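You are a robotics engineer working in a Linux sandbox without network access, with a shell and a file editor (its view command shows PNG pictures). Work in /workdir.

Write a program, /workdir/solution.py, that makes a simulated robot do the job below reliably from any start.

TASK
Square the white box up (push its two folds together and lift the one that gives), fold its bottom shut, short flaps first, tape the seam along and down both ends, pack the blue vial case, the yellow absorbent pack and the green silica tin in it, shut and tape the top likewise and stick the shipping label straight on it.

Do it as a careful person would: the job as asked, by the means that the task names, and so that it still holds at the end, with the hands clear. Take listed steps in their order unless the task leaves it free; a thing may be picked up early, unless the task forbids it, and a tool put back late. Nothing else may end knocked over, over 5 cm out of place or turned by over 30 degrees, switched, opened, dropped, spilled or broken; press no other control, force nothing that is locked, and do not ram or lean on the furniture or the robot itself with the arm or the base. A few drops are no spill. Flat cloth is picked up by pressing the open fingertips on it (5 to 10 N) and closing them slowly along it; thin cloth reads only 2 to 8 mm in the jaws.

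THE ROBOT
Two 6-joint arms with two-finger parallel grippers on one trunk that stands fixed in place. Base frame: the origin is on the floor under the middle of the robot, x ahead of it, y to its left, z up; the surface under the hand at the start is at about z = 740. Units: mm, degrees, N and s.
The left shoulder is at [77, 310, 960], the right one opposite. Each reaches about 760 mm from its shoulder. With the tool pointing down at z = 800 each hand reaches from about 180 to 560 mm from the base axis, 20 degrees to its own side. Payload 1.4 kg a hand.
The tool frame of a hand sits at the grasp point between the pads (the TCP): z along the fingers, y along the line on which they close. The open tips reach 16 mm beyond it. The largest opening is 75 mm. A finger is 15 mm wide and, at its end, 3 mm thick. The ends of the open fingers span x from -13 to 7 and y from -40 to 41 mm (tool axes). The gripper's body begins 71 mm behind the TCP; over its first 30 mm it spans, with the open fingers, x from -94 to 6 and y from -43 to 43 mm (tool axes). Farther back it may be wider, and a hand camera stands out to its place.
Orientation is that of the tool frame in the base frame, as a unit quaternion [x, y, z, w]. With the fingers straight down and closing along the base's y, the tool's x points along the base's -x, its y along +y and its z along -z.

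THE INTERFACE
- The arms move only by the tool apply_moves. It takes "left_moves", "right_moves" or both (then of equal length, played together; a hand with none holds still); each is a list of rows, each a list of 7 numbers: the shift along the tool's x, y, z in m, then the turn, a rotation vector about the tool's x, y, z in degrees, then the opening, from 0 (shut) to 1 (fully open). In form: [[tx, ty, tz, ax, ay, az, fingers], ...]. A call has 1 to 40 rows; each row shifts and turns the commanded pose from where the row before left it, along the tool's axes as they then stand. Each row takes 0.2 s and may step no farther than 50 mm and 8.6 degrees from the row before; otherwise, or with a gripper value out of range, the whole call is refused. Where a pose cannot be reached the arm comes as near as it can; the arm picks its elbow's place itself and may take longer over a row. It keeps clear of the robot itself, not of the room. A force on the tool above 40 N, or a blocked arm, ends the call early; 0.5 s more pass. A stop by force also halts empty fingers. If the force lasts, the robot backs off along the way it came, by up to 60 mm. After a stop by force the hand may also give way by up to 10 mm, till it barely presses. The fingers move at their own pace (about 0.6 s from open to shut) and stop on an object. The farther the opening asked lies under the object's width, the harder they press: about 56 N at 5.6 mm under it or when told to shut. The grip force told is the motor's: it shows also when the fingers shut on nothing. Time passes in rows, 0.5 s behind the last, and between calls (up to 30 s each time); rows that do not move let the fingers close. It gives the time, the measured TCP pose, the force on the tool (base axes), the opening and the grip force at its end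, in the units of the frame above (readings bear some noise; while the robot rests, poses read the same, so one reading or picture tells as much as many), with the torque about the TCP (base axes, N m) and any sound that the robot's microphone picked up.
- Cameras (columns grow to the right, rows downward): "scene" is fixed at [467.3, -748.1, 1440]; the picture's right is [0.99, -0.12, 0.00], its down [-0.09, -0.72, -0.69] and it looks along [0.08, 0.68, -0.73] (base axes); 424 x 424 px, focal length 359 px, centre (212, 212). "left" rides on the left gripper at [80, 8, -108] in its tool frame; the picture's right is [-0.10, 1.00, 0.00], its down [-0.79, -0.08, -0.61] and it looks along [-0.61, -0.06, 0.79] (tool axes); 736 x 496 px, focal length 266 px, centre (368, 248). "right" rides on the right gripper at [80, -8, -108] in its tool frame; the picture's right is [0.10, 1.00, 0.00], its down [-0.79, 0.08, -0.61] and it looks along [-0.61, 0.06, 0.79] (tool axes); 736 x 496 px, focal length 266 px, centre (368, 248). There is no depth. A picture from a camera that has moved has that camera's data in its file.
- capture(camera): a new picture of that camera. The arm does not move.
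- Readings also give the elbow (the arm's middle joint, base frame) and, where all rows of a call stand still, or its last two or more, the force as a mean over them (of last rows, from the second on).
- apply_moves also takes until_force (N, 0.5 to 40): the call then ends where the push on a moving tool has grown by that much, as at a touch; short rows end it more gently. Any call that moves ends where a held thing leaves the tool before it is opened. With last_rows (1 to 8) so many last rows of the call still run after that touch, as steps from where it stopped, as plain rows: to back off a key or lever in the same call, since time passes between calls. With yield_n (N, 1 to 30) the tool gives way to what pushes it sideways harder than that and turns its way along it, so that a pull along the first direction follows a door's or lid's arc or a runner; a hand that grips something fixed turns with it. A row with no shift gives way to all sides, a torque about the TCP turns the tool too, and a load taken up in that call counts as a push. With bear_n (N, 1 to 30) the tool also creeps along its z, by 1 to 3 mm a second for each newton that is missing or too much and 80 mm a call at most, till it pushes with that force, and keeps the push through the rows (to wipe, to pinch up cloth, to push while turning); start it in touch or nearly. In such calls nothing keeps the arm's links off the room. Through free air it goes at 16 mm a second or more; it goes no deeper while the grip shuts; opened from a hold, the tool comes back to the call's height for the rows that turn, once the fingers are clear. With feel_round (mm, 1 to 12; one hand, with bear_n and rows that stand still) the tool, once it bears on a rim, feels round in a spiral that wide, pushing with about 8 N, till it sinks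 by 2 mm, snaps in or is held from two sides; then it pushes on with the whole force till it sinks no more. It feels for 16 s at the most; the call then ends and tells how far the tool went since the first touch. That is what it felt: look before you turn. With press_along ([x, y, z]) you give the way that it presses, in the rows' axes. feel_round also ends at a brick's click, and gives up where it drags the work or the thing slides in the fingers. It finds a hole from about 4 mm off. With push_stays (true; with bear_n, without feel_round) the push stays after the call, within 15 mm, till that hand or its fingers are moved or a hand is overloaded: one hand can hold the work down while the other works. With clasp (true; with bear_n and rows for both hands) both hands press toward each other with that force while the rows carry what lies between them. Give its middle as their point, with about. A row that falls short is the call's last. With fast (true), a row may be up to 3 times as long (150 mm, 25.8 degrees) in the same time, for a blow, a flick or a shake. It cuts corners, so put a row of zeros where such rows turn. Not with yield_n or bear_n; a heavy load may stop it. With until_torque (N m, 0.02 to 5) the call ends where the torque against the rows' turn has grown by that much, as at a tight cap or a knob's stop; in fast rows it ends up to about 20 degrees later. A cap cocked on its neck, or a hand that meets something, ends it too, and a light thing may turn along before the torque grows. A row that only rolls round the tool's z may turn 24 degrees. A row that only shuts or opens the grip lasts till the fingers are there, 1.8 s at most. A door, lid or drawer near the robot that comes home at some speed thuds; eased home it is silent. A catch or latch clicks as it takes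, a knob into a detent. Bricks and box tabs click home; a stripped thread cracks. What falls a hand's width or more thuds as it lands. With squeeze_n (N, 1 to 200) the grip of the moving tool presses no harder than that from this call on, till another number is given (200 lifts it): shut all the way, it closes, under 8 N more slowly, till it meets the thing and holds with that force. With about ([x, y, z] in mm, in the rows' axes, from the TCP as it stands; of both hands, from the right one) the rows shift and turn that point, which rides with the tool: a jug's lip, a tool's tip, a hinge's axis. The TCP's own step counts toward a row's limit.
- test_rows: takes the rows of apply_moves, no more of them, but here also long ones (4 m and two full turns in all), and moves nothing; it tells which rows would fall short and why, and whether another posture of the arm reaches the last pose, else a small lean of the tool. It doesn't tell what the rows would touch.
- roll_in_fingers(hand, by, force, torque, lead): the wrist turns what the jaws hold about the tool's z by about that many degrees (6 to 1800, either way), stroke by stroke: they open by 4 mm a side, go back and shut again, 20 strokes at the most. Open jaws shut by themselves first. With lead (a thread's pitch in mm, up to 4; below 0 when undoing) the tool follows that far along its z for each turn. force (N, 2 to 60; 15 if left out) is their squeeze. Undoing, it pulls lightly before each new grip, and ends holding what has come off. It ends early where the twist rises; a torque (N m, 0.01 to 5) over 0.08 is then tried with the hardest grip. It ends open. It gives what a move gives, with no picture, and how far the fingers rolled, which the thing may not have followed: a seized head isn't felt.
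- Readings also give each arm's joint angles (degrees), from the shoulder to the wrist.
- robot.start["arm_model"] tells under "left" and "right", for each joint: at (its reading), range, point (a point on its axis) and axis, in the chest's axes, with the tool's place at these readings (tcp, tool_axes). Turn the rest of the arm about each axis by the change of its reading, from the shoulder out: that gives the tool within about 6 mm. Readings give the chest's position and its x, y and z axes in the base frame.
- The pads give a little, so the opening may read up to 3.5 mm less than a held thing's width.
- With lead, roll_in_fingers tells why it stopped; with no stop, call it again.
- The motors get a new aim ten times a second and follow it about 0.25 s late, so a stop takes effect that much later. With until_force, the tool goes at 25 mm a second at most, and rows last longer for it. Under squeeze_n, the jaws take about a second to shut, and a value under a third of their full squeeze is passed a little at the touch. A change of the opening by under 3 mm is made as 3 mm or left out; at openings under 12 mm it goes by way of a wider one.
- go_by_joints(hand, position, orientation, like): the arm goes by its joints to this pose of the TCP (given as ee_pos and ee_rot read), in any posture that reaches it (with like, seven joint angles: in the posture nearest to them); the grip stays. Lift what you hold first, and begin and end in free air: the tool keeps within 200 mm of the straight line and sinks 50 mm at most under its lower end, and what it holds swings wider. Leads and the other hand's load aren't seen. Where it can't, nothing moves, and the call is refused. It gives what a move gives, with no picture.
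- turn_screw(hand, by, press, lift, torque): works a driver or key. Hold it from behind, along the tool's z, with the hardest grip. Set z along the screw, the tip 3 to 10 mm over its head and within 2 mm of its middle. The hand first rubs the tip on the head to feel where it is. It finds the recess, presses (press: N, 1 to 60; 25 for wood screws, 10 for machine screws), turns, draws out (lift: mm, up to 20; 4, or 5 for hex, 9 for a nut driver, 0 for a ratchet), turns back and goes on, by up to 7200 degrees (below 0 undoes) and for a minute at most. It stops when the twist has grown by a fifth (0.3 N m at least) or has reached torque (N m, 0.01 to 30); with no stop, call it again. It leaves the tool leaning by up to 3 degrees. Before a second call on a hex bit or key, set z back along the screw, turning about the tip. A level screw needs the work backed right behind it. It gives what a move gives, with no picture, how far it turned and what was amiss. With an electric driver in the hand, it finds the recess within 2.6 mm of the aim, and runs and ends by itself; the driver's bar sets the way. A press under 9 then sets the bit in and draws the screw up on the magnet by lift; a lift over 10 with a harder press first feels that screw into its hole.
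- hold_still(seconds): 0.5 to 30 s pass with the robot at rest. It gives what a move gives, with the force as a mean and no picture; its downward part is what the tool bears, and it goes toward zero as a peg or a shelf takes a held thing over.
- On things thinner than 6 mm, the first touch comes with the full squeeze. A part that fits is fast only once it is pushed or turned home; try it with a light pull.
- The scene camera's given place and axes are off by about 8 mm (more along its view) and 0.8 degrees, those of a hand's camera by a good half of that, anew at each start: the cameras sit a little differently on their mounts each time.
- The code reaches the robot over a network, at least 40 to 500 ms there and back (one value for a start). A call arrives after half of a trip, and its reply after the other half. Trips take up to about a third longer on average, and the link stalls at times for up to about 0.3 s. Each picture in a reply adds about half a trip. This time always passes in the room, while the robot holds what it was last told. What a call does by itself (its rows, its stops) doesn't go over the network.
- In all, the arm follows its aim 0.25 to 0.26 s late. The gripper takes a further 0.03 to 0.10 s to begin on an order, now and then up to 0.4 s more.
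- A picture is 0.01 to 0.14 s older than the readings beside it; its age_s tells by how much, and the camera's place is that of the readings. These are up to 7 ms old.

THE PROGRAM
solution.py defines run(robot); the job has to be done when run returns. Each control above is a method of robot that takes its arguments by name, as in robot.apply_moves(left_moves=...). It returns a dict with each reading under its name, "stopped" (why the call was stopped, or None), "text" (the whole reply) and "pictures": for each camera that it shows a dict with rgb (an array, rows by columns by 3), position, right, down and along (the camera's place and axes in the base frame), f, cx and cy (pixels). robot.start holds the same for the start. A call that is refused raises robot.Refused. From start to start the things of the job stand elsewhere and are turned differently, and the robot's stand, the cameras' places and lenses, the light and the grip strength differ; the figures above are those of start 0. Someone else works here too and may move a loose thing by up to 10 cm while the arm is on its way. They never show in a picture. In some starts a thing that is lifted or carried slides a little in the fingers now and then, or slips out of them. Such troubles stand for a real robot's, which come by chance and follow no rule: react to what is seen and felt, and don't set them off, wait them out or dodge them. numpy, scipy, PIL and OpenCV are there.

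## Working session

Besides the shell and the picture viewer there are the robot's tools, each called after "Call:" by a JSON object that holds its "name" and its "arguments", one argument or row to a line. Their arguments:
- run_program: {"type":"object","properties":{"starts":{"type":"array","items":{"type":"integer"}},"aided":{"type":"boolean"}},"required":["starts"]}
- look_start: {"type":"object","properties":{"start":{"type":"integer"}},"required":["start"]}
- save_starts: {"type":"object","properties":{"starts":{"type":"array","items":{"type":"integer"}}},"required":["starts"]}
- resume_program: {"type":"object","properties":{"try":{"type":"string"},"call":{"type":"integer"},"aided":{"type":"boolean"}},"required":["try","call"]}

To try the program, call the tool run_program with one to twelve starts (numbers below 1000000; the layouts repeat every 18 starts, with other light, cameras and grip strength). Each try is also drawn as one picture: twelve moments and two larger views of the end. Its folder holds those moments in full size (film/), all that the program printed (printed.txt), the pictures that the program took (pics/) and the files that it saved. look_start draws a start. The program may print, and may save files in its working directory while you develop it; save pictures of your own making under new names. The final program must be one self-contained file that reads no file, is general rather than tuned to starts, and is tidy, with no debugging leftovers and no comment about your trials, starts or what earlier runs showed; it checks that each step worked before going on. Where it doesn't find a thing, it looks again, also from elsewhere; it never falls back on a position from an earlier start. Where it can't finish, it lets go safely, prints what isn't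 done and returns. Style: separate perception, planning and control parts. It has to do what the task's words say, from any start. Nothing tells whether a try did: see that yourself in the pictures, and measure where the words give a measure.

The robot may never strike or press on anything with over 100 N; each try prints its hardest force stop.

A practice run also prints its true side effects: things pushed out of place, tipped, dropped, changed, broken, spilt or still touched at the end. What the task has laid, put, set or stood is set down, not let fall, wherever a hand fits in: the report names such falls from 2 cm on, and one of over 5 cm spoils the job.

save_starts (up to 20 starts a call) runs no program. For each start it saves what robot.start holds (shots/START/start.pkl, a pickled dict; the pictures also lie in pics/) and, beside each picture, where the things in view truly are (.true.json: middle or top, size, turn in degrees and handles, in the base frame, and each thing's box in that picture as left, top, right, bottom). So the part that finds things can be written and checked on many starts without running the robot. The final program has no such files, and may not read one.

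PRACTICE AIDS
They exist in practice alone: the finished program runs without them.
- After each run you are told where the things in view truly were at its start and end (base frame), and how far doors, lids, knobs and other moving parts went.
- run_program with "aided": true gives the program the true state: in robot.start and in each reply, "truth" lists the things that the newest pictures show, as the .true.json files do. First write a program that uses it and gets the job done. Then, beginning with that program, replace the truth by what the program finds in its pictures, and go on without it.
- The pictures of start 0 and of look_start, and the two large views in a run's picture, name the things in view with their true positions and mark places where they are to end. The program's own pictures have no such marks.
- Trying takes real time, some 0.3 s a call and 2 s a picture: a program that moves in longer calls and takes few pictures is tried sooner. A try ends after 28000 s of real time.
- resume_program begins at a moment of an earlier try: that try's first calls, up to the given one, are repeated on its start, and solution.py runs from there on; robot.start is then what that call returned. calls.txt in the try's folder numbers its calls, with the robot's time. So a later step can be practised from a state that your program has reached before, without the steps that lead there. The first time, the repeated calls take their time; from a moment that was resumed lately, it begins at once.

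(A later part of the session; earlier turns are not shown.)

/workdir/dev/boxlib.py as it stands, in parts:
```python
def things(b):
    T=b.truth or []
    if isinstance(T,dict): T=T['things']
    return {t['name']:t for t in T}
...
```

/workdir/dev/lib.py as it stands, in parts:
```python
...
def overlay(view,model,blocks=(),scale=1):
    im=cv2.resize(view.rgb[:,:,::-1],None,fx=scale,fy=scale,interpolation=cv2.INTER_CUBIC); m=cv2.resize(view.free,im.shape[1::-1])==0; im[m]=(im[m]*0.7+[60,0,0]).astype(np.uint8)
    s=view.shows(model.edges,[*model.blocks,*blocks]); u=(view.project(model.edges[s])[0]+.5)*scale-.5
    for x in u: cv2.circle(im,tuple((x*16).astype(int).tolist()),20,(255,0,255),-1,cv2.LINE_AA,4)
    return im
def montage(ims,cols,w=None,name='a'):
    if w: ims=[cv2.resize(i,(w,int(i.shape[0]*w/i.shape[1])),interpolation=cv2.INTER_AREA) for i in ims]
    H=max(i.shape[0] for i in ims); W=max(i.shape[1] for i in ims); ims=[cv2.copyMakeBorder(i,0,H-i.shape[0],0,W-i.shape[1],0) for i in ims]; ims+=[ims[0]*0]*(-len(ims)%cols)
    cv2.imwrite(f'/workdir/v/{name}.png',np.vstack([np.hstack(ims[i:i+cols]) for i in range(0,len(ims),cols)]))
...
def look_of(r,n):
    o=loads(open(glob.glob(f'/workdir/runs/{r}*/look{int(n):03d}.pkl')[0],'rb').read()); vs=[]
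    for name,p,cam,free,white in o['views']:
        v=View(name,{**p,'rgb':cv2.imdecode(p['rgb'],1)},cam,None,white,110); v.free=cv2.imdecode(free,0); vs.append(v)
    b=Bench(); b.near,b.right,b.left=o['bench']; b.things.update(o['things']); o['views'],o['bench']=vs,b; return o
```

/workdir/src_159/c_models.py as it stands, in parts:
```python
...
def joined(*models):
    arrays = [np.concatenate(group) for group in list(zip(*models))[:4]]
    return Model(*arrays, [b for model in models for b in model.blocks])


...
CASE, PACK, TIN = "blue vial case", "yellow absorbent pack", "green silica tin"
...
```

Call:
{"name": "run_program", "arguments": {
  "starts": [159,160,161,162,163,164,165,166,167,172]
}}

```text
start 159: the program ran to its end; ended at 1452 s after 677 calls; force stops 0; side effects: none; picture: runs/160_start159/film.png
truly, at the start (base frame, mm): white box middle [445.0, 125.0, 742.0], turned -90.0 degrees; blue vial case middle [632.0, 219.0, 759.0], turned 148.0 degrees; white box inside top [400.0, 125.0, 818.0], turned -90.0 degrees; yellow absorbent pack middle [339.0, 291.0, 755.0], turned -93.0 degrees; green silica tin middle [350.0, -215.0, 758.0], turned -90.0 degrees; shipping label middle [565.0, 390.0, 815.0], turned -90.0 degrees; white box back bottom flap middle [356.0, -25.0, 751.0], turned to 0.0 degrees (shut 90.0, open 0.0); white box right bottom flap middle [360.0, -60.0, 744.0], turned to -0.0 degrees (shut 90.0, open 0.0); white box back wall middle [445.0, -25.0, 751.0], turned to 178.0 degrees (shut 90.0, open 0.0); white box front bottom flap middle [356.0, 125.0, 742.0], turned to 0.0 degrees (shut 90.0, open 0.0); white box right wall middle [445.0, -60.0, 744.0], turned to 2.0 degrees (shut 90.0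, open 0.0); white box left bottom flap middle [360.0, 160.0, 748.0], turned to 0.0 degrees (shut 90.0, open 0.0); white box left wall middle [445.0, 160.0, 748.0], turned to 2.0 degrees (shut 90.0, open 0.0); white box back top flap middle [534.0, -25.0, 751.0], turned to 0.0 degrees (shut 90.0, open 0.0); white box right top flap middle [530.0, -60.0, 744.0], turned to -0.0 degrees (shut 90.0, open 0.0); label feeder middle [591.0, 390.0, 777.0], turned -90.0 degrees
truly, at the end (base frame, mm): white box middle [556.0, -61.0, 792.0], turned -32.0 degrees; shipping label middle [500.0, -151.0, 845.0], turned -123.0 degrees; white box back top flap middle [495.0, -159.0, 843.0], turned to 90.2 degrees (shut 90.0, open 0.0); white box left top flap middle [454.0, -87.0, 839.0], turned to 89.9 degrees (shut 90.0, open 0.0); white box back wall middle [475.0, -192.0, 792.0], turned to 90.5 degrees (shut 90.0, open 0.0); white box left wall middle [421.0, -66.0, 792.0], turned to 89.5 degrees (shut 90.0, open 0.0); white box front top flap middle [536.0, -94.0, 843.0], turned to 90.2 degrees (shut 90.0, open 0.0); red tape gun middle [478.0, -299.0, 769.0], turned 11.0 degrees; white box right top flap middle [578.0, -166.0, 839.0], turned to 89.9 degrees (shut 90.0, open 0.0); white box right wall middle [610.0, -187.0, 792.0], turned to 89.5 degrees (shut 90.0, open 0.0); label feeder middle [591.0, 390.0, 777.0], turned -90.0 degrees
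truly, parts that move: white box back bottom flap turns from 90 (shut) to 0 (open) degrees: 0 at the start, -1.5 to 90.3 on the way, 90 at the end; white box right bottom flap turns from 90 (shut) to 0 (open) degrees: -0 at the start, -0.2 to 133.8 on the way, 89.7 at the end; white box back wall turns from 90 (shut) to 0 (open) degrees: 178 at the start, 48.2 to 178 on the way, 90.5 at the end; white box front bottom flap turns from 90 (shut) to 0 (open) degrees: 0 at the start, -1.5 to 90.3 on the way, 90 at the end; white box right wall turns from 90 (shut) to 0 (open) degrees: 2 at the start, 2 to 90.1 on the way, 89.5 at the end; white box left bottom flap turns from 90 (shut) to 0 (open) degrees: 0 at the start, -0.3 to 151.9 on the way, 89.7 at the end; white box left wall turns from 90 (shut) to 0 (open) degrees: 2 at the start, 2 to 131.8 on the way, 89.5 at the end; white box back top flap turns from 90 (shut) to 0 (open) degrees: 0 at the start, 0 to 90.3 on the way, 90.2 at the end
[342]  FAIL packing (428,-108,118) marg1@lift5=8 body1@lower8=12
[677] END cpu 217

start 160: the program ran to its end; ended at 1514 s after 677 calls; force stops 0; side effects: none; picture: runs/160_start160/film.png
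truly, at the start (base frame, mm): blue vial case middle [437.0, 341.0, 759.0], turned -73.0 degrees; white box inside top [447.0, -62.0, 818.0], turned -107.0 degrees; yellow absorbent pack middle [385.0, 146.0, 755.0], turned 150.0 degrees; green silica tin middle [390.0, -367.0, 758.0], turned -58.0 degrees; shipping label middle [706.0, 212.0, 815.0], turned -106.0 degrees; white box back bottom flap middle [360.0, -193.0, 751.0], turned to 0.0 degrees (shut 90.0, open 0.0); white box front bottom flap middle [404.0, -49.0, 742.0], turned to 0.0 degrees (shut 90.0, open 0.0); white box right bottom flap middle [354.0, -227.0, 744.0], turned to -0.0 degrees (shut 90.0, open 0.0); white box left bottom flap middle [419.0, -17.0, 748.0], turned to 0.0 degrees (shut 90.0, open 0.0); white box back wall middle [445.0, -219.0, 751.0], turned to 178.0 degrees (shut 90.0, open 0.0); white box right wall middle [435.0, -252.0, 744.0], turned to 2.0 degrees (shut 90.0, open 0.0); white box left wall middle [500.0, -42.0, 748.0], turned to 2.0 degrees (shut 90.0, open 0.0); white box back top flap middle [530.0, -245.0, 751.0], turned to 0.0 degrees (shut 90.0, open 0.0); white box right top flap middle [516.0, -277.0, 744.0], turned to -0.0 degrees (shut 90.0, open 0.0); white box front top flap middle [574.0, -102.0, 742.0], turned to 0.0 degrees (shut 90.0, open 0.0); white box left top flap middle [581.0, -67.0, 748.0], turned to 0.0 degrees (shut 90.0, open 0.0)
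truly, at the end (base frame, mm): white box middle [552.0, -123.0, 792.0], turned -47.0 degrees; shipping label middle [472.0, -199.0, 845.0], turned -137.0 degrees; white box back top flap middle [469.0, -203.0, 843.0], turned to 90.3 degrees (shut 90.0, open 0.0); white box left top flap middle [447.0, -121.0, 839.0], turned to 90.0 degrees (shut 90.0, open 0.0); white box back wall middle [441.0, -229.0, 792.0], turned to 91.3 degrees (shut 90.0, open 0.0); white box left wall middle [421.0, -94.0, 792.0], turned to 88.7 degrees (shut 90.0, open 0.0); white box front top flap middle [524.0, -148.0, 843.0], turned to 90.3 degrees (shut 90.0, open 0.0); white box right top flap middle [546.0, -230.0, 839.0], turned to 90.0 degrees (shut 90.0, open 0.0); white box back bottom flap middle [469.0, -203.0, 742.0], turned to 90.0 degrees (shut 90.0, open 0.0); white box right wall middle [572.0, -258.0, 792.0], turned to 88.7 degrees (shut 90.0, open 0.0)
truly, parts that move: white box back bottom flap turns from 90 (shut) to 0 (open) degrees: 0 at the start, -1.1 to 90.3 on the way, 90 at the end; white box front bottom flap turns from 90 (shut) to 0 (open) degrees: 0 at the start, 0 to 90.3 on the way, 90 at the end; white box right bottom flap turns from 90 (shut) to 0 (open) degrees: -0 at the start, -0.9 to 134.4 on the way, 89.7 at the end; white box left bottom flap turns from 90 (shut) to 0 (open) degrees: 0 at the start, -0.5 to 151.6 on the way, 89.7 at the end; white box back wall turns from 90 (shut) to 0 (open) degrees: 178 at the start, 45 to 178 on the way, 91.3 at the end; white box right wall turns from 90 (shut) to 0 (open) degrees: 2 at the start, 2 to 135 on the way, 88.7 at the end; white box left wall turns from 90 (shut) to 0 (open) degrees: 2 at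 the start, 2 to 135 on the way, 88.7 at the end; white box back top flap turns from 90 (shut) to 0 (open) degrees: 0 at the start, 0 to 90.3 on the way, 90.3 at the end
[677] END cpu 183

start 161: the program ran to its end; ended at 1412 s after 718 calls; force stops 0; side effects: none; picture: runs/160_start161/film.png
truly, at the start (base frame, mm): white box middle [447.0, -57.0, 742.0], turned -103.0 degrees; blue vial case middle [435.0, 223.0, 759.0], turned -177.0 degrees; white box inside top [404.0, -47.0, 818.0], turned -103.0 degrees; yellow absorbent pack middle [318.0, 228.0, 755.0], turned -69.0 degrees; green silica tin middle [348.0, -351.0, 758.0], turned -92.0 degrees; shipping label middle [570.0, 182.0, 815.0], turned -77.0 degrees; white box back bottom flap middle [328.0, -183.0, 751.0], turned to 0.0 degrees (shut 90.0, open 0.0); white box right bottom flap middle [324.0, -219.0, 744.0], turned to -0.0 degrees (shut 90.0, open 0.0); white box back wall middle [414.0, -203.0, 751.0], turned to 178.0 degrees (shut 90.0, open 0.0); white box left bottom flap middle [372.0, -4.0, 748.0], turned to 0.0 degrees (shut 90.0, open 0.0); white box right wall middle [407.0, -237.0, 744.0], turned to 2.0 degrees (shut 90.0, open 0.0); white box front bottom flap middle [361.0, -37.0, 742.0], turned to 0.0 degrees (shut 90.0, open 0.0); white box left wall middle [455.0, -22.0, 748.0], turned to 2.0 degrees (shut 90.0, open 0.0); white box back top flap middle [501.0, -222.0, 751.0], turned to 0.0 degrees (shut 90.0, open 0.0); white box right top flap middle [490.0, -256.0, 744.0], turned to -0.0 degrees (shut 90.0, open 0.0); label feeder middle [595.0, 188.0, 777.0], turned -77.0 degrees
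truly, at the end (base frame, mm): white box middle [561.0, -116.0, 792.0], turned -44.0 degrees; shipping label middle [487.0, -193.0, 845.0], turned -133.0 degrees; white box back top flap middle [482.0, -201.0, 843.0], turned to 90.3 degrees (shut 90.0, open 0.0); white box left top flap middle [455.0, -121.0, 839.0], turned to 90.0 degrees (shut 90.0, open 0.0); white box back wall middle [455.0, -228.0, 792.0], turned to 90.9 degrees (shut 90.0, open 0.0); white box left wall middle [427.0, -94.0, 792.0], turned to 89.1 degrees (shut 90.0, open 0.0); white box front top flap middle [534.0, -144.0, 843.0], turned to 90.3 degrees (shut 90.0, open 0.0); white box right top flap middle [560.0, -224.0, 839.0], turned to 90.0 degrees (shut 90.0, open 0.0); white box right wall middle [588.0, -250.0, 792.0], turned to 89.1 degrees (shut 90.0, open 0.0); label feeder middle [596.0, 188.0, 777.0], turned -77.0 degrees; red tape gun middle [542.0, -432.0, 769.0], turned 5.0 degrees
truly, parts that move: white box back bottom flap turns from 90 (shut) to 0 (open) degrees: 0 at the start, -1.5 to 90.3 on the way, 90 at the end; white box right bottom flap turns from 90 (shut) to 0 (open) degrees: -0 at the start, -0 to 133.3 on the way, 89.7 at the end; white box back wall turns from 90 (shut) to 0 (open) degrees: 178 at the start, 46.8 to 178 on the way, 90.9 at the end; white box left bottom flap turns from 90 (shut) to 0 (open) degrees: 0 at the start, -1 to 152.9 on the way, 89.7 at the end; white box right wall turns from 90 (shut) to 0 (open) degrees: 2 at the start, 2 to 133.2 on the way, 89.1 at the end; white box front bottom flap turns from 90 (shut) to 0 (open) degrees: 0 at the start, -1.5 to 90.3 on the way, 90 at the end; white box left wall turns from 90 (shut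) to 0 (open) degrees: 2 at the start, 2 to 133.2 on the way, 89.1 at the end; white box back top flap turns from 90 (shut) to 0 (open) degrees: 0 at the start, 0 to 90.3 on the way, 90.3 at the end
[416]  FAIL packing (378,20,116) 
[718] END cpu 230

start 162: the program ran to its end; ended at 1426 s after 681 calls; force stops 0; side effects: none; picture: runs/160_start162/film.png
truly, at the start (base frame, mm): white box middle [494.0, -88.0, 742.0], turned -62.0 degrees; blue vial case middle [515.0, 113.0, 759.0], turned 126.0 degrees; white box inside top [455.0, -109.0, 818.0], turned -62.0 degrees; yellow absorbent pack middle [463.0, 281.0, 755.0], turned 157.0 degrees; green silica tin middle [442.0, -369.0, 758.0], turned -77.0 degrees; shipping label middle [638.0, 187.0, 815.0], turned -85.0 degrees; white box left bottom flap middle [402.0, -97.0, 748.0], turned to 0.0 degrees (shut 90.0, open 0.0); white box front bottom flap middle [416.0, -130.0, 742.0], turned to 0.0 degrees (shut 90.0, open 0.0); white box left wall middle [477.0, -57.0, 748.0], turned to 2.0 degrees (shut 90.0, open 0.0); white box back bottom flap middle [487.0, -262.0, 751.0], turned to 0.0 degrees (shut 90.0, open 0.0); white box back wall middle [565.0, -220.0, 751.0], turned to 178.0 degrees (shut 90.0, open 0.0); white box left top flap middle [552.0, -17.0, 748.0], turned to 0.0 degrees (shut 90.0, open 0.0); white box front top flap middle [572.0, -46.0, 742.0], turned to 0.0 degrees (shut 90.0, open 0.0); white box back top flap middle [643.0, -178.0, 751.0], turned to 0.0 degrees (shut 90.0, open 0.0)
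truly, at the end (base frame, mm): white box middle [552.0, -108.0, 792.0], turned -42.0 degrees; shipping label middle [482.0, -193.0, 845.0], turned -131.0 degrees; white box back top flap middle [475.0, -195.0, 843.0], turned to 90.3 degrees (shut 90.0, open 0.0); white box left top flap middle [446.0, -117.0, 839.0], turned to 90.0 degrees (shut 90.0, open 0.0); white box back wall middle [450.0, -223.0, 792.0], turned to 90.2 degrees (shut 90.0, open 0.0); white box left wall middle [417.0, -91.0, 792.0], turned to 89.8 degrees (shut 90.0, open 0.0); white box front top flap middle [526.0, -136.0, 843.0], turned to 90.3 degrees (shut 90.0, open 0.0); white box right top flap middle [556.0, -214.0, 839.0], turned to 90.0 degrees (shut 90.0, open 0.0); white box back bottom flap middle [475.0, -195.0, 742.0], turned to 90.0 degrees (shut 90.0, open 0.0); white box right wall middle [585.0, -240.0, 792.0], turned to 89.8 degrees (shut 90.0, open 0.0); label feeder middle [664.0, 189.0, 777.0], turned -85.0 degrees
truly, parts that move: white box left bottom flap turns from 90 (shut) to 0 (open) degrees: 0 at the start, -0.9 to 150.9 on the way, 89.7 at the end; white box front bottom flap turns from 90 (shut) to 0 (open) degrees: 0 at the start, -0.6 to 90.3 on the way, 90 at the end; white box left wall turns from 90 (shut) to 0 (open) degrees: 2 at the start, 2 to 133 on the way, 89.8 at the end; white box back bottom flap turns from 90 (shut) to 0 (open) degrees: 0 at the start, -1.4 to 90.3 on the way, 90 at the end; white box back wall turns from 90 (shut) to 0 (open) degrees: 178 at the start, 47 to 178 on the way, 90.2 at the end; white box left top flap turns from 90 (shut) to 0 (open) degrees: 0 at the start, -1.5 to 149.8 on the way, 90 at the end; white box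 front top flap turns from 90 (shut) to 0 (open) degrees: 0 at the start, -3.8 to 90.3 on the way, 90.3 at the end; white box back top flap turns from 90 (shut) to 0 (open) degrees: 0 at the start, -0.1 to 90.3 on the way, 90.3 at the end
[44] A try failed, as a move was stopped: stopped in row 11 (left hand): the held thing left the tool; the commanded pose is now the measured one.
[360] A try failed, as a move was stopped: stopped in row 6 (left hand): the held thing left the tool; the commanded pose is now the measured one.
[681] END cpu 187

start 163: the program ran to its end; ended at 1367 s after 684 calls; force stops 0; side effects: none; picture: runs/160_start163/film.png
truly, at the start (base frame, mm): blue vial case middle [455.0, 374.0, 759.0], turned 42.0 degrees; white box inside top [477.0, 10.0, 818.0], turned -98.0 degrees; yellow absorbent pack middle [450.0, 214.0, 755.0], turned -142.0 degrees; green silica tin middle [444.0, -349.0, 758.0], turned -124.0 degrees; shipping label middle [738.0, 274.0, 815.0], turned -89.0 degrees; white box left bottom flap middle [442.0, 50.0, 748.0], turned to 0.0 degrees (shut 90.0, open 0.0); white box front bottom flap middle [433.0, 16.0, 742.0], turned to 0.0 degrees (shut 90.0, open 0.0); white box left wall middle [526.0, 39.0, 748.0], turned to 2.0 degrees (shut 90.0, open 0.0); white box right bottom flap middle [412.0, -168.0, 744.0], turned to -0.0 degrees (shut 90.0, open 0.0); white box right wall middle [496.0, -179.0, 744.0], turned to 2.0 degrees (shut 90.0, open 0.0); white box back bottom flap middle [413.0, -132.0, 751.0], turned to 0.0 degrees (shut 90.0, open 0.0); red tape gun middle [662.0, -341.0, 769.0], turned -2.0 degrees; white box back wall middle [501.0, -144.0, 751.0], turned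 to 178.0 degrees (shut 90.0, open 0.0); white box left top flap middle [610.0, 27.0, 748.0], turned to 0.0 degrees (shut 90.0, open 0.0)
truly, at the end (base frame, mm): white box middle [550.0, -117.0, 792.0], turned -44.0 degrees; shipping label middle [476.0, -198.0, 845.0], turned -135.0 degrees; white box back top flap middle [471.0, -202.0, 843.0], turned to 90.3 degrees (shut 90.0, open 0.0); white box left top flap middle [445.0, -121.0, 839.0], turned to 90.0 degrees (shut 90.0, open 0.0); white box back wall middle [444.0, -229.0, 792.0], turned to 91.1 degrees (shut 90.0, open 0.0); white box left wall middle [417.0, -95.0, 792.0], turned to 88.9 degrees (shut 90.0, open 0.0); white box front top flap middle [523.0, -144.0, 843.0], turned to 90.3 degrees (shut 90.0, open 0.0); white box right top flap middle [549.0, -225.0, 839.0], turned to 90.0 degrees (shut 90.0, open 0.0); white box back bottom flap middle [471.0, -202.0, 742.0], turned to 90.0 degrees (shut 90.0, open 0.0); white box right wall middle [577.0, -251.0, 792.0], turned to 88.9 degrees (shut 90.0, open 0.0)
truly, parts that move: white box left bottom flap turns from 90 (shut) to 0 (open) degrees: 0 at the start, -0.6 to 149.1 on the way, 89.7 at the end; white box front bottom flap turns from 90 (shut) to 0 (open) degrees: 0 at the start, 0 to 90.3 on the way, 90 at the end; white box left wall turns from 90 (shut) to 0 (open) degrees: 2 at the start, 2 to 135 on the way, 88.9 at the end; white box right bottom flap turns from 90 (shut) to 0 (open) degrees: -0 at the start, -0.6 to 132.2 on the way, 89.7 at the end; white box right wall turns from 90 (shut) to 0 (open) degrees: 2 at the start, 2 to 90.2 on the way, 88.9 at the end; white box back bottom flap turns from 90 (shut) to 0 (open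) degrees: 0 at the start, 0 to 90.3 on the way, 90 at the end; white box back wall turns from 90 (shut) to 0 (open) degrees: 178 at the start, 45 to 178 on the way, 91.1 at the end; white box left top flap turns from 90 (shut) to 0 (open) degrees: 0 at the start, -1.4 to 150.9 on the way, 90 at the end
[684] END cpu 190

start 164: the program ran to its end; ended at 1164 s after 624 calls; force stops 0; side effects: parcel vials is still touched; picture: runs/160_start164/film.png
truly, at the start (base frame, mm): white box middle [479.0, -13.0, 742.0], turned -67.0 degrees; blue vial case middle [423.0, 171.0, 759.0], turned 1.0 degrees; white box inside top [437.0, -30.0, 818.0], turned -67.0 degrees; yellow absorbent pack middle [462.0, 286.0, 755.0], turned 118.0 degrees; green silica tin middle [464.0, -350.0, 758.0], turned -80.0 degrees; shipping label middle [583.0, 311.0, 815.0], turned -76.0 degrees; white box left bottom flap middle [387.0, -13.0, 748.0], turned to 0.0 degrees (shut 90.0, open 0.0); white box front bottom flap middle [397.0, -47.0, 742.0], turned to 0.0 degrees (shut 90.0, open 0.0); white box back bottom flap middle [454.0, -185.0, 751.0], turned to 0.0 degrees (shut 90.0, open 0.0); white box left wall middle [465.0, 20.0, 748.0], turned to 2.0 degrees (shut 90.0, open 0.0); white box back wall middle [536.0, -151.0, 751.0], turned to 178.0 degrees (shut 90.0, open 0.0); white box left top flap middle [544.0, 52.0, 748.0], turned to 0.0 degrees (shut 90.0, open 0.0); white box front top flap middle [561.0, 21.0, 742.0], turned to 0.0 degrees (shut 90.0, open 0.0); white box back top flap middle [618.0, -117.0, 751.0], turned to 0.0 degrees (shut 90.0, open 0.0)
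truly, at the end (base frame, mm): white box middle [478.0, -27.0, 792.0], turned -96.0 degrees; blue vial case middle [432.0, 303.0, 774.0], turned 40.0 degrees; white box inside top [402.0, -18.0, 748.0], turned -96.0 degrees; yellow absorbent pack middle [389.0, 250.0, 755.0], turned 131.0 degrees; green silica tin middle [464.0, -350.0, 758.0], turned -80.0 degrees; shipping label middle [583.0, 311.0, 815.0], turned -76.0 degrees; white box right top flap middle [390.0, -130.0, 877.0], turned to 0.5 degrees (shut 90.0, open 0.0); label feeder middle [609.0, 317.0, 777.0], turned -76.0 degrees; white box left wall middle [414.0, 92.0, 792.0], turned to 89.3 degrees (shut 90.0, open 0.0); white box right wall middle [389.0, -130.0, 792.0], turned to 89.3 degrees (shut 90.0, open 0.0); white box back top flap middle [326.0, -12.0, 881.0], turned to 1.3 degrees (shut 90.0, open 0.0); white box left top flap middle [414.0, 92.0, 877.0], turned to -0.1 degrees (shut 90.0, open 0.0); white box left bottom flap middle [410.0, 54.0, 746.0], turned to 89.9 degrees (shut 90.0, open 0.0); white box front top flap middle [473.0, -26.0, 881.0], turned to 7.9 degrees (shut 90.0, open 0.0); white box back wall middle [325.0, -12.0, 792.0], turned to 90.7 degrees (shut 90.0, open 0.0); white box back bottom flap middle [363.0, -16.0, 742.0], turned to 90.2 degrees (shut 90.0, open 0.0)
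truly, parts that move: white box left bottom flap turns from 90 (shut) to 0 (open) degrees: 0 at the start, -1.6 to 151 on the way, 89.9 at the end; white box front bottom flap turns from 90 (shut) to 0 (open) degrees: 0 at the start, -1.5 to 90.3 on the way, 90.2 at the end; white box back bottom flap turns from 90 (shut) to 0 (open) degrees: 0 at the start, -1.5 to 90.3 on the way, 90.2 at the end; white box left wall turns from 90 (shut) to 0 (open) degrees: 2 at the start, 2 to 132.8 on the way, 89.3 at the end; white box back wall turns from 90 (shut) to 0 (open) degrees: 178 at the start, 47.2 to 178 on the way, 90.7 at the end; white box left top flap turns from 90 (shut) to 0 (open) degrees: 0 at the start, -1.3 to 0.9 on the way, -0.1 at the end; white box front top flap turns from 90 (shut) to 0 (open) degrees: 0 at the start, 0 to 9.3 on the way, 7.9 at the end; white box back top flap turns from 90 (shut) to 0 (open) degrees: 0 at the start, 0 to 10.1 on the way, 1.3 at the end
[335] A try failed, as the yellow absorbent pack has been moved.
[360] A try failed, as a move was stopped: stopped in row 5 (left hand): the held thing left the tool; the commanded pose is now the measured one.
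[415] A try failed, as a move was stopped: stopped in row 8 (left hand): the held thing left the tool; the commanded pose is now the measured one.
[455]  FAIL packing (420,0,90) feeder/3@rising4=8
[455]  FAIL setting_aside (472,276,-62) feeder/0@take2=5
[455]  FAIL drawing_in (472,276,-62) 
[455]  FAIL setting_aside (472,276,-62) feeder/0@take2=5
[455]  FAIL drawing_in (472,276,-62) 
[455] A try failed, as there is no room to work on the yellow absorbent pack.
[492]  FAIL packing (420,0,90) feeder/3@rising4=8
[492]  FAIL setting_aside (470,276,-62) feeder/0@take2=5
[492]  FAIL drawing_in (470,276,-62) 
[492]  FAIL setting_aside (470,276,-62) feeder/0@take2=5
[492]  FAIL drawing_in (470,276,-62) 
[492] A try failed, as there is no room to work on the yellow absorbent pack.
[529]  FAIL setting_aside (484,285,10) 
[575] A try failed, as the yellow absorbent pack has been moved.
[624] A try failed, as the blue vial case is not in the fingers.
[624] ERR Trouble('7 tries in a row failed') ['persist:2688']

start 165: the program ran to its end; ended at 1474 s after 679 calls; force stops 0; side effects: none; picture: runs/160_start165/film.png
truly, at the start (base frame, mm): white box middle [479.0, 126.0, 742.0], turned -80.0 degrees; blue vial case middle [466.0, 339.0, 759.0], turned 81.0 degrees; white box inside top [435.0, 118.0, 818.0], turned -80.0 degrees; yellow absorbent pack middle [543.0, 507.0, 755.0], turned -157.0 degrees; green silica tin middle [482.0, -202.0, 758.0], turned -80.0 degrees; shipping label middle [663.0, 347.0, 815.0], turned -121.0 degrees; white box back bottom flap middle [418.0, -37.0, 751.0], turned to 0.0 degrees (shut 90.0, open 0.0); white box right bottom flap middle [428.0, -71.0, 744.0], turned to -0.0 degrees (shut 90.0, open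 0.0); white box front bottom flap middle [391.0, 111.0, 742.0], turned to 0.0 degrees (shut 90.0, open 0.0); white box left bottom flap middle [389.0, 146.0, 748.0], turned to 0.0 degrees (shut 90.0, open 0.0); white box back wall middle [505.0, -21.0, 751.0], turned to 178.0 degrees (shut 90.0, open 0.0); white box right wall middle [512.0, -56.0, 744.0], turned to 2.0 degrees (shut 90.0, open 0.0); white box left wall middle [473.0, 161.0, 748.0], turned to 2.0 degrees (shut 90.0, open 0.0); white box back top flap middle [593.0, -5.0, 751.0], turned to 0.0 degrees (shut 90.0, open 0.0); white box right top flap middle [595.0, -41.0, 744.0], turned to -0.0 degrees (shut 90.0, open 0.0); white box front top flap middle [566.0, 142.0, 742.0], turned to 0.0 degrees (shut 90.0, open 0.0)
truly, at the end (base frame, mm): white box middle [553.0, -117.0, 792.0], turned -43.0 degrees; shipping label middle [483.0, -195.0, 845.0], turned -132.0 degrees; white box back top flap middle [475.0, -202.0, 843.0], turned to 90.2 degrees (shut 90.0, open 0.0); white box left top flap middle [447.0, -123.0, 839.0], turned to 89.9 degrees (shut 90.0, open 0.0); white box back wall middle [449.0, -230.0, 792.0], turned to 90.5 degrees (shut 90.0, open 0.0); white box left wall middle [419.0, -98.0, 792.0], turned to 89.5 degrees (shut 90.0, open 0.0); white box front top flap middle [527.0, -145.0, 843.0], turned to 90.2 degrees (shut 90.0, open 0.0); white box right top flap middle [555.0, -224.0, 839.0], turned to 89.9 degrees (shut 90.0, open 0.0); white box right wall middle [583.0, -249.0, 792.0], turned to 89.5 degrees (shut 90.0, open 0.0)
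truly, parts that move: white box back bottom flap turns from 90 (shut) to 0 (open) degrees: 0 at the start, -1.4 to 90.3 on the way, 90 at the end; white box right bottom flap turns from 90 (shut) to 0 (open) degrees: -0 at the start, -0.4 to 133.9 on the way, 89.7 at the end; white box front bottom flap turns from 90 (shut) to 0 (open) degrees: 0 at the start, 0 to 90.3 on the way, 90 at the end; white box left bottom flap turns from 90 (shut) to 0 (open) degrees: 0 at the start, -0.1 to 149 on the way, 89.7 at the end; white box back wall turns from 90 (shut) to 0 (open) degrees: 178 at the start, 46.2 to 178 on the way, 90.5 at the end; white box right wall turns from 90 (shut) to 0 (open) degrees: 2 at the start, 2 to 91.9 on the way, 89.5 at the end; white box left wall turns from 90 (shut) to 0 (open) degrees: 2 at the start, 2 to 133.8 on the way, 89.5 at the end; white box back top flap turns from 90 (shut) to 0 (open) degrees: 0 at the start, -0.1 to 90.3 on the way, 90.2 at the end
[679] END cpu 165

start 166: the program ran to its end; ended at 1320 s after 665 calls; force stops 0; side effects: none; picture: runs/160_start166/film.png
truly, at the start (base frame, mm): white box middle [495.0, -25.0, 742.0], turned -90.0 degrees; blue vial case middle [490.0, 277.0, 759.0], turned 91.0 degrees; white box inside top [450.0, -25.0, 818.0], turned -90.0 degrees; yellow absorbent pack middle [490.0, 149.0, 755.0], turned -100.0 degrees; green silica tin middle [400.0, -365.0, 758.0], turned -90.0 degrees; shipping label middle [615.0, 240.0, 815.0], turned -90.0 degrees; white box back bottom flap middle [406.0, -175.0, 751.0], turned to 0.0 degrees (shut 90.0, open 0.0); white box front bottom flap middle [406.0, -25.0, 742.0], turned to 0.0 degrees (shut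 90.0, open 0.0); white box left bottom flap middle [410.0, 10.0, 748.0], turned to 0.0 degrees (shut 90.0, open 0.0); white box back wall middle [495.0, -175.0, 751.0], turned to 178.0 degrees (shut 90.0, open 0.0); white box left wall middle [495.0, 10.0, 748.0], turned to 2.0 degrees (shut 90.0, open 0.0); white box back top flap middle [584.0, -175.0, 751.0], turned to 0.0 degrees (shut 90.0, open 0.0); white box front top flap middle [584.0, -25.0, 742.0], turned to 0.0 degrees (shut 90.0, open 0.0); white box left top flap middle [580.0, 10.0, 748.0], turned to 0.0 degrees (shut 90.0, open 0.0)
truly, at the end (base frame, mm): white box middle [545.0, -123.0, 792.0], turned -45.0 degrees; shipping label middle [471.0, -201.0, 845.0], turned -135.0 degrees; white box back top flap middle [466.0, -207.0, 843.0], turned to 90.3 degrees (shut 90.0, open 0.0); white box left top flap middle [440.0, -126.0, 839.0], turned to 90.0 degrees (shut 90.0, open 0.0); white box back wall middle [439.0, -235.0, 792.0], turned to 91.4 degrees (shut 90.0, open 0.0); white box left wall middle [413.0, -100.0, 792.0], turned to 88.6 degrees (shut 90.0, open 0.0); white box front top flap middle [518.0, -150.0, 843.0], turned to 90.2 degrees (shut 90.0, open 0.0); white box right top flap middle [544.0, -231.0, 839.0], turned to 90.0 degrees (shut 90.0, open 0.0); white box back bottom flap middle [466.0, -207.0, 742.0], turned to 90.0 degrees (shut 90.0, open 0.0); white box right wall middle [571.0, -258.0, 792.0], turned to 88.6 degrees (shut 90.0, open 0.0); red tape gun middle [518.0, -447.0, 769.0], turned 11.0 degrees; label feeder middle [641.0, 240.0, 777.0], turned -90.0 degrees
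truly, parts that move: white box back bottom flap turns from 90 (shut) to 0 (open) degrees: 0 at the start, 0 to 90.3 on the way, 90 at the end; white box front bottom flap turns from 90 (shut) to 0 (open) degrees: 0 at the start, 0 to 90.3 on the way, 90 at the end; white box left bottom flap turns from 90 (shut) to 0 (open) degrees: 0 at the start, -1.4 to 152.7 on the way, 89.7 at the end; white box back wall turns from 90 (shut) to 0 (open) degrees: 178 at the start, 45.3 to 178 on the way, 91.4 at the end; white box left wall turns from 90 (shut) to 0 (open) degrees: 2 at the start, 2 to 134.7 on the way, 88.6 at the end; white box back top flap turns from 90 (shut) to 0 (open) degrees: 0 at the start, 0 to 90.3 on the way, 90.3 at the end; white box front top flap turns from 90 (shut) to 0 (open) degrees: 0 at the start, -6.6 to 90.3 on the way, 90.2 at the end; white box left top flap turns from 90 (shut) to 0 (open) degrees: 0 at the start, -1.5 to 150.9 on the way, 90 at the end
[665] END cpu 172

start 167: the program ran to its end; ended at 1373 s after 649 calls; force stops 0; side effects: none; picture: runs/160_start167/film.png
truly, at the start (base frame, mm): blue vial case middle [534.0, 458.0, 759.0], turned 82.0 degrees; white box inside top [396.0, 45.0, 818.0], turned -107.0 degrees; yellow absorbent pack middle [338.0, 268.0, 755.0], turned 180.0 degrees; green silica tin middle [335.0, -242.0, 758.0], turned -113.0 degrees; shipping label middle [591.0, 262.0, 815.0], turned -60.0 degrees; white box back bottom flap middle [310.0, -86.0, 751.0], turned to 0.0 degrees (shut 90.0, open 0.0); white box back wall middle [395.0, -111.0, 751.0], turned to 178.0 degrees (shut 90.0, open 0.0); white box front bottom flap middle [353.0, 58.0, 742.0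], turned to 0.0 degrees (shut 90.0, open 0.0); white box left bottom flap middle [367.0, 90.0, 748.0], turned to 0.0 degrees (shut 90.0, open 0.0); white box left wall middle [448.0, 66.0, 748.0], turned to 2.0 degrees (shut 90.0, open 0.0); white box back top flap middle [480.0, -137.0, 751.0], turned to 0.0 degrees (shut 90.0, open 0.0); white box front top flap middle [523.0, 7.0, 742.0], turned to 0.0 degrees (shut 90.0, open 0.0); white box left top flap middle [530.0, 42.0, 748.0], turned to 0.0 degrees (shut 90.0, open 0.0); label feeder middle [614.0, 275.0, 777.0], turned -60.0 degrees
truly, at the end (base frame, mm): white box middle [549.0, -8.0, 792.0], turned -64.0 degrees; shipping label middle [450.0, -54.0, 845.0], turned -153.0 degrees; white box back top flap middle [446.0, -60.0, 843.0], turned to 90.2 degrees (shut 90.0, open 0.0); white box back wall middle [412.0, -77.0, 792.0], turned to 90.6 degrees (shut 90.0, open 0.0); white box left top flap middle [448.0, 23.0, 839.0], turned to 89.9 degrees (shut 90.0, open 0.0); white box left wall middle [431.0, 58.0, 792.0], turned to 89.4 degrees (shut 90.0, open 0.0); white box right top flap middle [512.0, -109.0, 839.0], turned to 89.9 degrees (shut 90.0, open 0.0); white box right wall middle [529.0, -143.0, 792.0], turned to 89.4 degrees (shut 90.0, open 0.0); white box front top flap middle [515.0, -25.0, 843.0], turned to 90.2 degrees (shut 90.0, open 0.0); white box back bottom flap middle [446.0, -60.0, 742.0], turned to 90.0 degrees (shut 90.0, open 0.0); red tape gun middle [561.0, -342.0, 769.0], turned 15.0 degrees; label feeder middle [614.0, 275.0, 777.0], turned -60.0 degrees
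truly, parts that move: white box back bottom flap turns from 90 (shut) to 0 (open) degrees: 0 at the start, -1.4 to 90.3 on the way, 90 at the end; white box back wall turns from 90 (shut) to 0 (open) degrees: 178 at the start, 47.5 to 178 on the way, 90.6 at the end; white box front bottom flap turns from 90 (shut) to 0 (open) degrees: 0 at the start, -0.9 to 90.3 on the way, 90 at the end; white box left bottom flap turns from 90 (shut) to 0 (open) degrees: 0 at the start, -0.4 to 151 on the way, 89.7 at the end; white box left wall turns from 90 (shut) to 0 (open) degrees: 2 at the start, 2 to 132.5 on the way, 89.4 at the end; white box back top flap turns from 90 (shut) to 0 (open) degrees: 0 at the start, 0 to 90.3 on the way, 90.2 at the end; white box front top flap turns from 90 (shut) to 0 (open) degrees: 0 at the start, -4 to 90.3 on the way, 90.2 at the end; white box left top flap turns from 90 (shut) to 0 (open) degrees: 0 at the start, -0.2 to 149.8 on the way, 89.9 at the end
[649] END cpu 168

start 172: the program ran to its end; ended at 1409 s after 714 calls; force stops 0; side effects: none; picture: runs/160_start172/film.png
truly, at the start (base frame, mm): blue vial case middle [511.0, 359.0, 759.0], turned 153.0 degrees; white box inside top [504.0, 69.0, 818.0], turned -111.0 degrees; yellow absorbent pack middle [439.0, 251.0, 755.0], turned 165.0 degrees; green silica tin middle [420.0, -279.0, 758.0], turned -77.0 degrees; shipping label middle [726.0, 295.0, 815.0], turned -93.0 degrees; white box back bottom flap middle [410.0, -56.0, 751.0], turned to 0.0 degrees (shut 90.0, open 0.0); white box right bottom flap middle [401.0, -90.0, 744.0], turned to -0.0 degrees (shut 90.0, open 0.0); white box left bottom flap middle [478.0, 116.0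, 748.0], turned to 0.0 degrees (shut 90.0, open 0.0); white box back wall middle [493.0, -87.0, 751.0], turned to 178.0 degrees (shut 90.0, open 0.0); white box front bottom flap middle [462.0, 84.0, 742.0], turned to 0.0 degrees (shut 90.0, open 0.0); white box right wall middle [481.0, -120.0, 744.0], turned to 2.0 degrees (shut 90.0, open 0.0); white box left wall middle [558.0, 86.0, 748.0], turned to 2.0 degrees (shut 90.0, open 0.0); white box back top flap middle [576.0, -119.0, 751.0], turned to 0.0 degrees (shut 90.0, open 0.0); white box front top flap middle [629.0, 22.0, 742.0], turned to 0.0 degrees (shut 90.0, open 0.0); white box left top flap middle [638.0, 56.0, 748.0], turned to 0.0 degrees (shut 90.0, open 0.0)
truly, at the end (base frame, mm): white box middle [564.0, -137.0, 792.0], turned -48.0 degrees; shipping label middle [483.0, -211.0, 845.0], turned -139.0 degrees; white box back top flap middle [478.0, -215.0, 843.0], turned to 90.3 degrees (shut 90.0, open 0.0); white box left top flap middle [458.0, -133.0, 839.0], turned to 90.0 degrees (shut 90.0, open 0.0); white box back wall middle [450.0, -240.0, 792.0], turned to 90.6 degrees (shut 90.0, open 0.0); white box left wall middle [432.0, -105.0, 792.0], turned to 89.4 degrees (shut 90.0, open 0.0); white box front top flap middle [535.0, -162.0, 843.0], turned to 90.3 degrees (shut 90.0, open 0.0); white box right top flap middle [555.0, -244.0, 839.0], turned to 90.0 degrees (shut 90.0, open 0.0); white box back bottom flap middle [478.0, -215.0, 742.0], turned to 90.0 degrees (shut 90.0, open 0.0); white box right wall middle [581.0, -272.0, 792.0], turned to 89.4 degrees (shut 90.0, open 0.0); red tape gun middle [643.0, -370.0, 769.0], turned -6.0 degrees
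truly, parts that move: white box back bottom flap turns from 90 (shut) to 0 (open) degrees: 0 at the start, -1.4 to 90.3 on the way, 90 at the end; white box right bottom flap turns from 90 (shut) to 0 (open) degrees: -0 at the start, -0.4 to 133 on the way, 89.7 at the end; white box left bottom flap turns from 90 (shut) to 0 (open) degrees: 0 at the start, 0 to 150.4 on the way, 89.7 at the end; white box back wall turns from 90 (shut) to 0 (open) degrees: 178 at the start, 45.2 to 178 on the way, 90.6 at the end; white box front bottom flap turns from 90 (shut) to 0 (open) degrees: 0 at the start, -0.4 to 90.3 on the way, 90 at the end; white box right wall turns from 90 (shut) to 0 (open) degrees: 2 at the start, 2 to 134.8 on the way, 89.4 at the end; white box left wall turns from 90 (shut) to 0 (open) degrees: 2 at the start, 2 to 134.8 on the way, 89.4 at the end; white box back top flap turns from 90 (shut) to 0 (open) degrees: 0 at the start, -0.3 to 90.3 on the way, 90.3 at the end
[591] A try failed, as the tape gun has slid in the fingers.
[714] END cpu 196
```

```bash
cd /workdir && export OMP_NUM_THREADS=1; cut -c1-170 runs/160_start164/log.txt | sed -n '/== 6 call/,$p'; ls runs/160_start164 | grep look | tail -50 | tr '\n' ' '
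```

```text
== 6 call 325 t=694
   pack the blue vial case
 packing  w0.2 0s  
  [331] l case (432,458,47) T  0s
  [335] t pack (462,274,-72) T  0s
  [335] l case (423,357,49) T  0s
A try failed, as the yellow absorbent pack has been moved.
== r335 call 335 t=704
  [345] t pack (470,274,-63) T  0s
  [345] box (401,-31,82) tip0 lean0 [0,0,0,0] T  1s
 packing  w3.3 0s  
  [351] l case (423,358,48) T  0s
  [355] l case (424,358,49) T  0s
  [359] heard None stopped stopped in row 5 (left hand): the held thing left the tool; the commanded pose is now the measured one
A try failed, as a move was stopped: stopped in row 5 (left hand): the held thing left the tool; the commanded pose is now the measured one.
== r360 call 360 t=740
  [370] box (401,-29,83) tip0 lean0 [0,0,0,0] T  1s
  [373] l case (447,361,39) T  1s
  [400] l case (445,360,40) T  2s
  [400] t pack (470,275,-63) T  1s
  [400] ca tin (459,-362,1) T  1s
  [400] pe gun (546,-419,47) T  1s
  [400] feeder (617,304,12) T  1s
 packing  w2.7 1s  
  [406] l case (444,362,40) T  0s
  [410] l case (445,362,40) T  0s
  [414] heard None stopped stopped in row 8 (left hand): the held thing left the tool; the commanded pose is now the measured one
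A try failed, as a move was stopped: stopped in row 8 (left hand): the held thing left the tool; the commanded pose is now the measured one.
== r415 call 415 t=812
  [425] box (401,-29,83) tip0 lean0 [0,0,0,0] T  1s
  [428] l case (488,287,10) T  1s
  [455] l case (486,286,9) T  3s
  [455] t pack (472,276,-62) T  1s
  [455] ca tin (459,-362,1) T  1s
  [455] pe gun (546,-419,47) T  1s
  [455] feeder (617,305,13) T  1s
 FAIL packing (420,0,90) feeder/3@rising4=8
 setting_aside  w1.2 5s ['pack'] 
 FAIL setting_aside (472,276,-62) feeder/0@take2=5
 FAIL drawing_in (472,276,-62) 
 drawing_in  w0.0 1s ['pack'] 
 FAIL setting_aside (472,276,-62) feeder/0@take2=5
 FAIL drawing_in (472,276,-62) 
A try failed, as there is no room to work on the yellow absorbent pack.
== r455 call 455 t=854
  [465] box (401,-29,83) tip0 lean0 [0,0,0,0] T  1s
  [492] l case (485,285,9) T  3s
  [492] t pack (470,276,-62) T  1s
  [492] ca tin (458,-362,1) T  1s
  [492] pe gun (546,-419,47) T  1s
  [492] feeder (617,304,13) T  1s
 FAIL packing (420,0,90) feeder/3@rising4=8
 setting_aside  w0.0 3s ['pack'] 
 FAIL setting_aside (470,276,-62) feeder/0@take2=5
 FAIL drawing_in (470,276,-62) 
 drawing_in  w0.0 1s ['pack'] 
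 FAIL setting_aside (470,276,-62) feeder/0@take2=5
 FAIL drawing_in (470,276,-62) 
A try failed, as there is no room to work on the yellow absorbent pack.
== r492 call 492 t=928
  [502] box (402,-31,82) tip0 lean0 [0,0,0,0] T  1s
  [529] l case (484,285,10) T  2s
  [529] t pack (471,276,-62) T  1s
  [529] ca tin (458,-362,1) T  1s
  [529] pe gun (546,-419,47) T  1s
  [529] feeder (617,304,13) T  1s
 packing ->(431,22,73) w7.1 11s ['pack'] feeder/3@rising4=7
 setting_aside  w5.0 3s ['case'] feeder/0@take2=5
 FAIL setting_aside (484,285,10) 
 drawing_in  w6.2 1s  
  [535] l case (502,274,12) T  1s
 drawing_in  w6.1 1s  
  [541] l case (497,293,10) SIDE T  1s
 drawing_in  w0.2 0s  
  [547] l case (488,295,8) SIDE T  1s
  [553] t pack (391,231,-71) T  1s
  [553] l case (461,276,-65) SIDE T  1s
 setting_aside  w0.0 1s ['case'] 
 setting_aside  w3.6 0s  
  [559] l case (444,287,-131) SIDE T  1s
 setting_aside  w1.3 1s  
  [565] l case (439,276,-140) SIDE T  1s
 setting_aside  w0.0 0s  
  [571] l case (437,281,-145) SIDE T  1s
  [575] t pack (398,241,-51) T  0s
  [575] l case (428,284,-142) SIDE T  0s
A try failed, as the yellow absorbent pack has been moved.
== r575 call 575 t=1094
  [585] box (401,-31,82) tip0 lean0 [0,0,0,0] T  1s
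  [612] l case (428,283,-141) SIDE T  6s
  [612] t pack (397,240,-51) T  1s
  [612] ca tin (458,-362,2) T  0s
  [612] pe gun (546,-419,47) T  1s
  [612] feeder (617,304,13) T  1s
 packing  w0.0 0s  
  [618] l case (429,284,-142) SIDE T  1s
  [622] l case (429,285,-142) SIDE T  1s
A try failed, as the blue vial case is not in the fingers.
ERR Trouble('7 tries in a row failed') ['persist:2688']
== err call 624 t=1164
look384.pkl look388.pkl look392.pkl look396.pkl look400.pkl look406.pkl look410.pkl look425.pkl look428.pkl look431.pkl look435.pkl look439.pkl look443.pkl look447.pkl look451.pkl look455.pkl look465.pkl look468.pkl look472.pkl look476.pkl look480.pkl look484.pkl look488.pkl look492.pkl look502.pkl look505.pkl look509.pkl look513.pkl look517.pkl look521.pkl look525.pkl look529.pkl look535.pkl look541.pkl look547.pkl look553.pkl look559.pkl look565.pkl look571.pkl look575.pkl look585.pkl look588.pkl look592.pkl look596.pkl look600.pkl look604.pkl look608.pkl look612.pkl look618.pkl look622.pkl 
```

```bash
cd /workdir && grep -n "^def \|^@recipe\|^[A-Z_]* =" src/e_planning3.py | cut -c1-110 | tr '\n' ';' | cut -c1-100 >/dev/null; awk '/^# --- .*(item|thing|pick|loose)/,0' src/e_planning3.py | head -5; grep -n "^# ---" src/e_planning3.py; grep -n "^class \|^def " src/c_models.py
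```

```text
3:# --- the recipes ----------------------------------------------------------------------
3:class Model(namedtuple("Model", "edges tangents skin colours blocks")):
11:def joined(*models):
16:def spread(half, spacing):
21:def cuboid(size, colour, centre=ZERO, spacing=12.0):
40:def drum(radius, height, colour, centre=ZERO, hollow=0.0):
53:def outline(corners, spacing=10.0):
60:def padded(model, by):
64:def skin_of(model):
68:def edges_of(model):
72:def fingers_model():
98:def flat_box_model():
109:def gun_model():
132:class Thing:
158:class Item(Thing):
189:def thing_at(name, place, lost=False):
210:def card(width, height, centre=ZERO):
220:def walls(lean):
228:def carton_form(lean, flaps, bottom_shut):
237:class Carton(Thing):
```

```bash
cd /workdir && export OMP_NUM_THREADS=1; cat > dev/t.py <<'E'
from lib import *
ims=[]
for n in (335,355,406,410,455,535,547,559,622):
    o=look_of('160_start164',n); b=o['bench']
    for v in o['views']:
        if v.name=='left' or (v.name=='scene' and n in ()):
            m=joined(*(b.things[k].model for k in (CASE,PACK) if k in b.things))
            im=overlay(v,m,[],1); cv2.putText(im,str(n),(5,25),0,1,(0,255,255),2); ims.append(im)
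montage(ims,3,600)
E
python dev/t.py; sed -n 78,96p src/c_models.py; sed -n 128,207p src/c_models.py; grep -n "^def " src/e_planning3.py | tr '\n' ' '
```

```text
# --- things that lie on the table; their frames are on it -----------------------------

CASE, PACK, TIN = "blue vial case", "yellow absorbent pack", "green silica tin"
GUN, FEEDER, LEAFLET, FLAT, BOX = "tape gun", "label feeder", "leaflet", "flat box", "box"
ITEM_SIZE = {CASE: vec(85, 50, 38), PACK: vec(90, 52, 30), TIN: vec(48, 48, 36)}
LABEL, BARE_FEEDER = "shipping label", "empty feeder"
LOOSE = (*ITEM_SIZE, GUN, FEEDER)
LABEL_SIZE, LABEL_PLACE, LABEL_PINCH = vec(114, 76, 0), vec(-25.7, 0, 75.5), 17.0
LABEL_BED = vec(*product(range(-40, 21, 6), range(-28, 29, 7), [LABEL_PLACE[2]]))
ROLLER, ROLLER_RADIUS, HANDLE = vec(104.5, -59.5, 29), 12.0, vec(-125, -27.5, 29)
HUB, HUB_RADIUS = vec(0, 0, 54), 37.5

# How each thing is held: its width in the fingers, how far they open for it, the squeeze, and its weight.
Holding = namedtuple("Holding", "width opening squeeze weight")
HOLDING = {CASE: Holding(50, 1.0, 15, 1), PACK: Holding(51, 1.0, 10, 0.5), TIN: Holding(48, 1.0, 15, 0.5),
           GUN: Holding(21, 0.7, 200, 4), LABEL: Holding(0, 0.45, 200, 0)}

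}


@dataclass(frozen=True)
class Thing:
    name: str
    place: Frame
    is_round, is_limp, on_side = False, False, False

    @property
    def ways_up(self):
        return [self]

    @property
    def form(self):
        return MODELS[self.name]

    @property
    def holding(self):
        return HOLDING[self.name]

    @cached_property
    def model(self):
        return self.form.at(self.place)

    def at(self, place):
        return replace(self, place=place)


@dataclass(frozen=True)
class Item(Thing):
    """One of the things to be packed. After a fall it may lie on its side."""
    may_have_fallen: bool = False
    on_side: bool = False

    @property
    def size(self):
        return ITEM_SIZE[self.name][[0, 2, 1] if self.on_side else [0, 1, 2]]

    @property
    def form(self):
        if not self.on_side:
            return MODELS[self.name]
        length, width, height = self.size / 2
        form = MODELS[self.name].at(placing(UP * width, UP * height, rot_x(90)))
        flanks = outline([((x, -width, height), (x, width, height)) for x in (-length, length)], 5)
        return joined(form, flanks) if self.name == TIN else form

    @property
    def ways_up(self):
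        return [self, replace(self, on_side=not self.on_side)] if self.may_have_fallen else [self]

    @property
    def holding(self):
        return HOLDING[self.name]._replace(width=self.size[1])

    @property
    def is_round(self):
        return self.name == TIN and not self.on_side


def thing_at(name, place, lost=False):
    return Item(name, place, may_have_fallen=lost) if name in ITEM_SIZE else Thing(name, place)


# --- the box, once it is open ---------------------------------------------------------

HALF_LENGTH, HALF_WIDTH, FLAP, HALF_CARD = 112.0, 77.0, 75.0, 2.0
SHORT_HINGE, LONG_HINGE, LID = 47.0, 51.0, 53.0
# The flaps of one end, and the walls that they hang on, are numbered left, right, near, far.
SHORT_FLAPS, LONG_FLAPS = (0, 1), (2, 3)
HINGE_HEIGHT = (SHORT_HINGE, SHORT_HINGE, LONG_HINGE, LONG_HINGE)
HALF_HINGE = (HALF_WIDTH, HALF_WIDTH, HALF_LENGTH, HALF_LENGTH)
# Points that the tape must cover, on both sides of the seam and down the end at which it is cut.
SEAM = vec(*product(range(-100, 101, 20), (-8, 8), [LID + 1]))
TAIL = vec(*product([HALF_LENGTH + 3], (-8, 0, 8), (LID - 28, LID - 34, LID - 40)))
# Points inside the open box, and points on the tape that the label hides.
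INSIDE = vec(*product(range(-100, 101, 5), range(-70, 71, 5), [0]))
UNDER_LABEL = vec(*product(range(-45, 46, 5), (4, 12), [LID + 1]))
UPRIGHT, SHUT = (0.0, 0.0, 0.0, 0.0), (90.0, 90.0, 90.0, 90.0)
9:def resting(hand, outward=0.0): 16:def touch(frame, point, R, into, force=0.0, grip=0.0, down=0.0): 23:def both(aim_of): 28:def way(start, goal, bow=0.0, count=4): 34:def past(start, goal, by, turned_by): 41:def lying(angle): 46:def flattened(box): 52:def dragging(box, goal, tilt, apart, near, bow): 78:def shifting(carton, goal, left_toward, left_tilt, right_toward, right_tilt, left_roll, right_roll, 106:def opening(box, height, left_toward, left_tilt, right_lean, right_forward, press_at, press_toward, press_tilt): 166:def standing_up(carton, x, y, yaw, pitch, last, lift, up, deep, sole=1.0): 210:def flap_grasp(flap, along, pitch, deep, flipped=False): 218:def carrying(carton, goal, along, pitch, bow): 236:def bending(carton, hand, flap, angle, along, pitch, deep, flipped, outward=0.0): 264:def on_flap(carton, flap, R, along, angle, force=0, out=HALF_CARD, radius=57): 271:def folding_short(carton, forward, skew, near): 295:def folding_long(carton, right_along, right_slant, right_tilt, left_along, left_slant, left_tilt): 317:def taping(carton, gun, grasp, hold_along, hold_tilt, brace_along, brace_toward, brace_tilt, brace_grip, flip, 370:def laying_down(carton, x, y, yaw, cant, roll, up): 391:def grasp_of(point, tilt, flipped=False, turn=0.0): 400:def carrying_grasp(tilt, flipped=False): 404:def add_taking(script, thing, hand, grasp, lift, beside=None): 417:def moving(thing, hand, grasp, goal, lift, beside=None): 428:def item_grasp(item, tilt, ahead, flipped, end, spin): 436:def setting_aside(item, hand, spot, tilt, spin, turn, lift, end, flipped): 447:def drawing_in(item, hand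, toward, tilt, roll, heading, distance): 466:def hauling_gun(gun, toward, tilt, heading, distance): 489:def parking_gun(gun, x, y, yaw, lift, tilt, flipped): 497:def returning_gun(carton, gun, home, lift, tilt): 502:def taking_gun(gun): 519:def packing(carton, item, hand, base, tilt, ahead, along, cant, spin, end, flipped): 542:def peering(carton, spin, nod, pan, height, hand): 553:def pitched(grasp, pitch): 559:def peeling(feeder, swing, aside, pitch, flipped): 574:def labelling(carton, grasp, pitch, press_toward, press_tilt, press_roll, half): 
```

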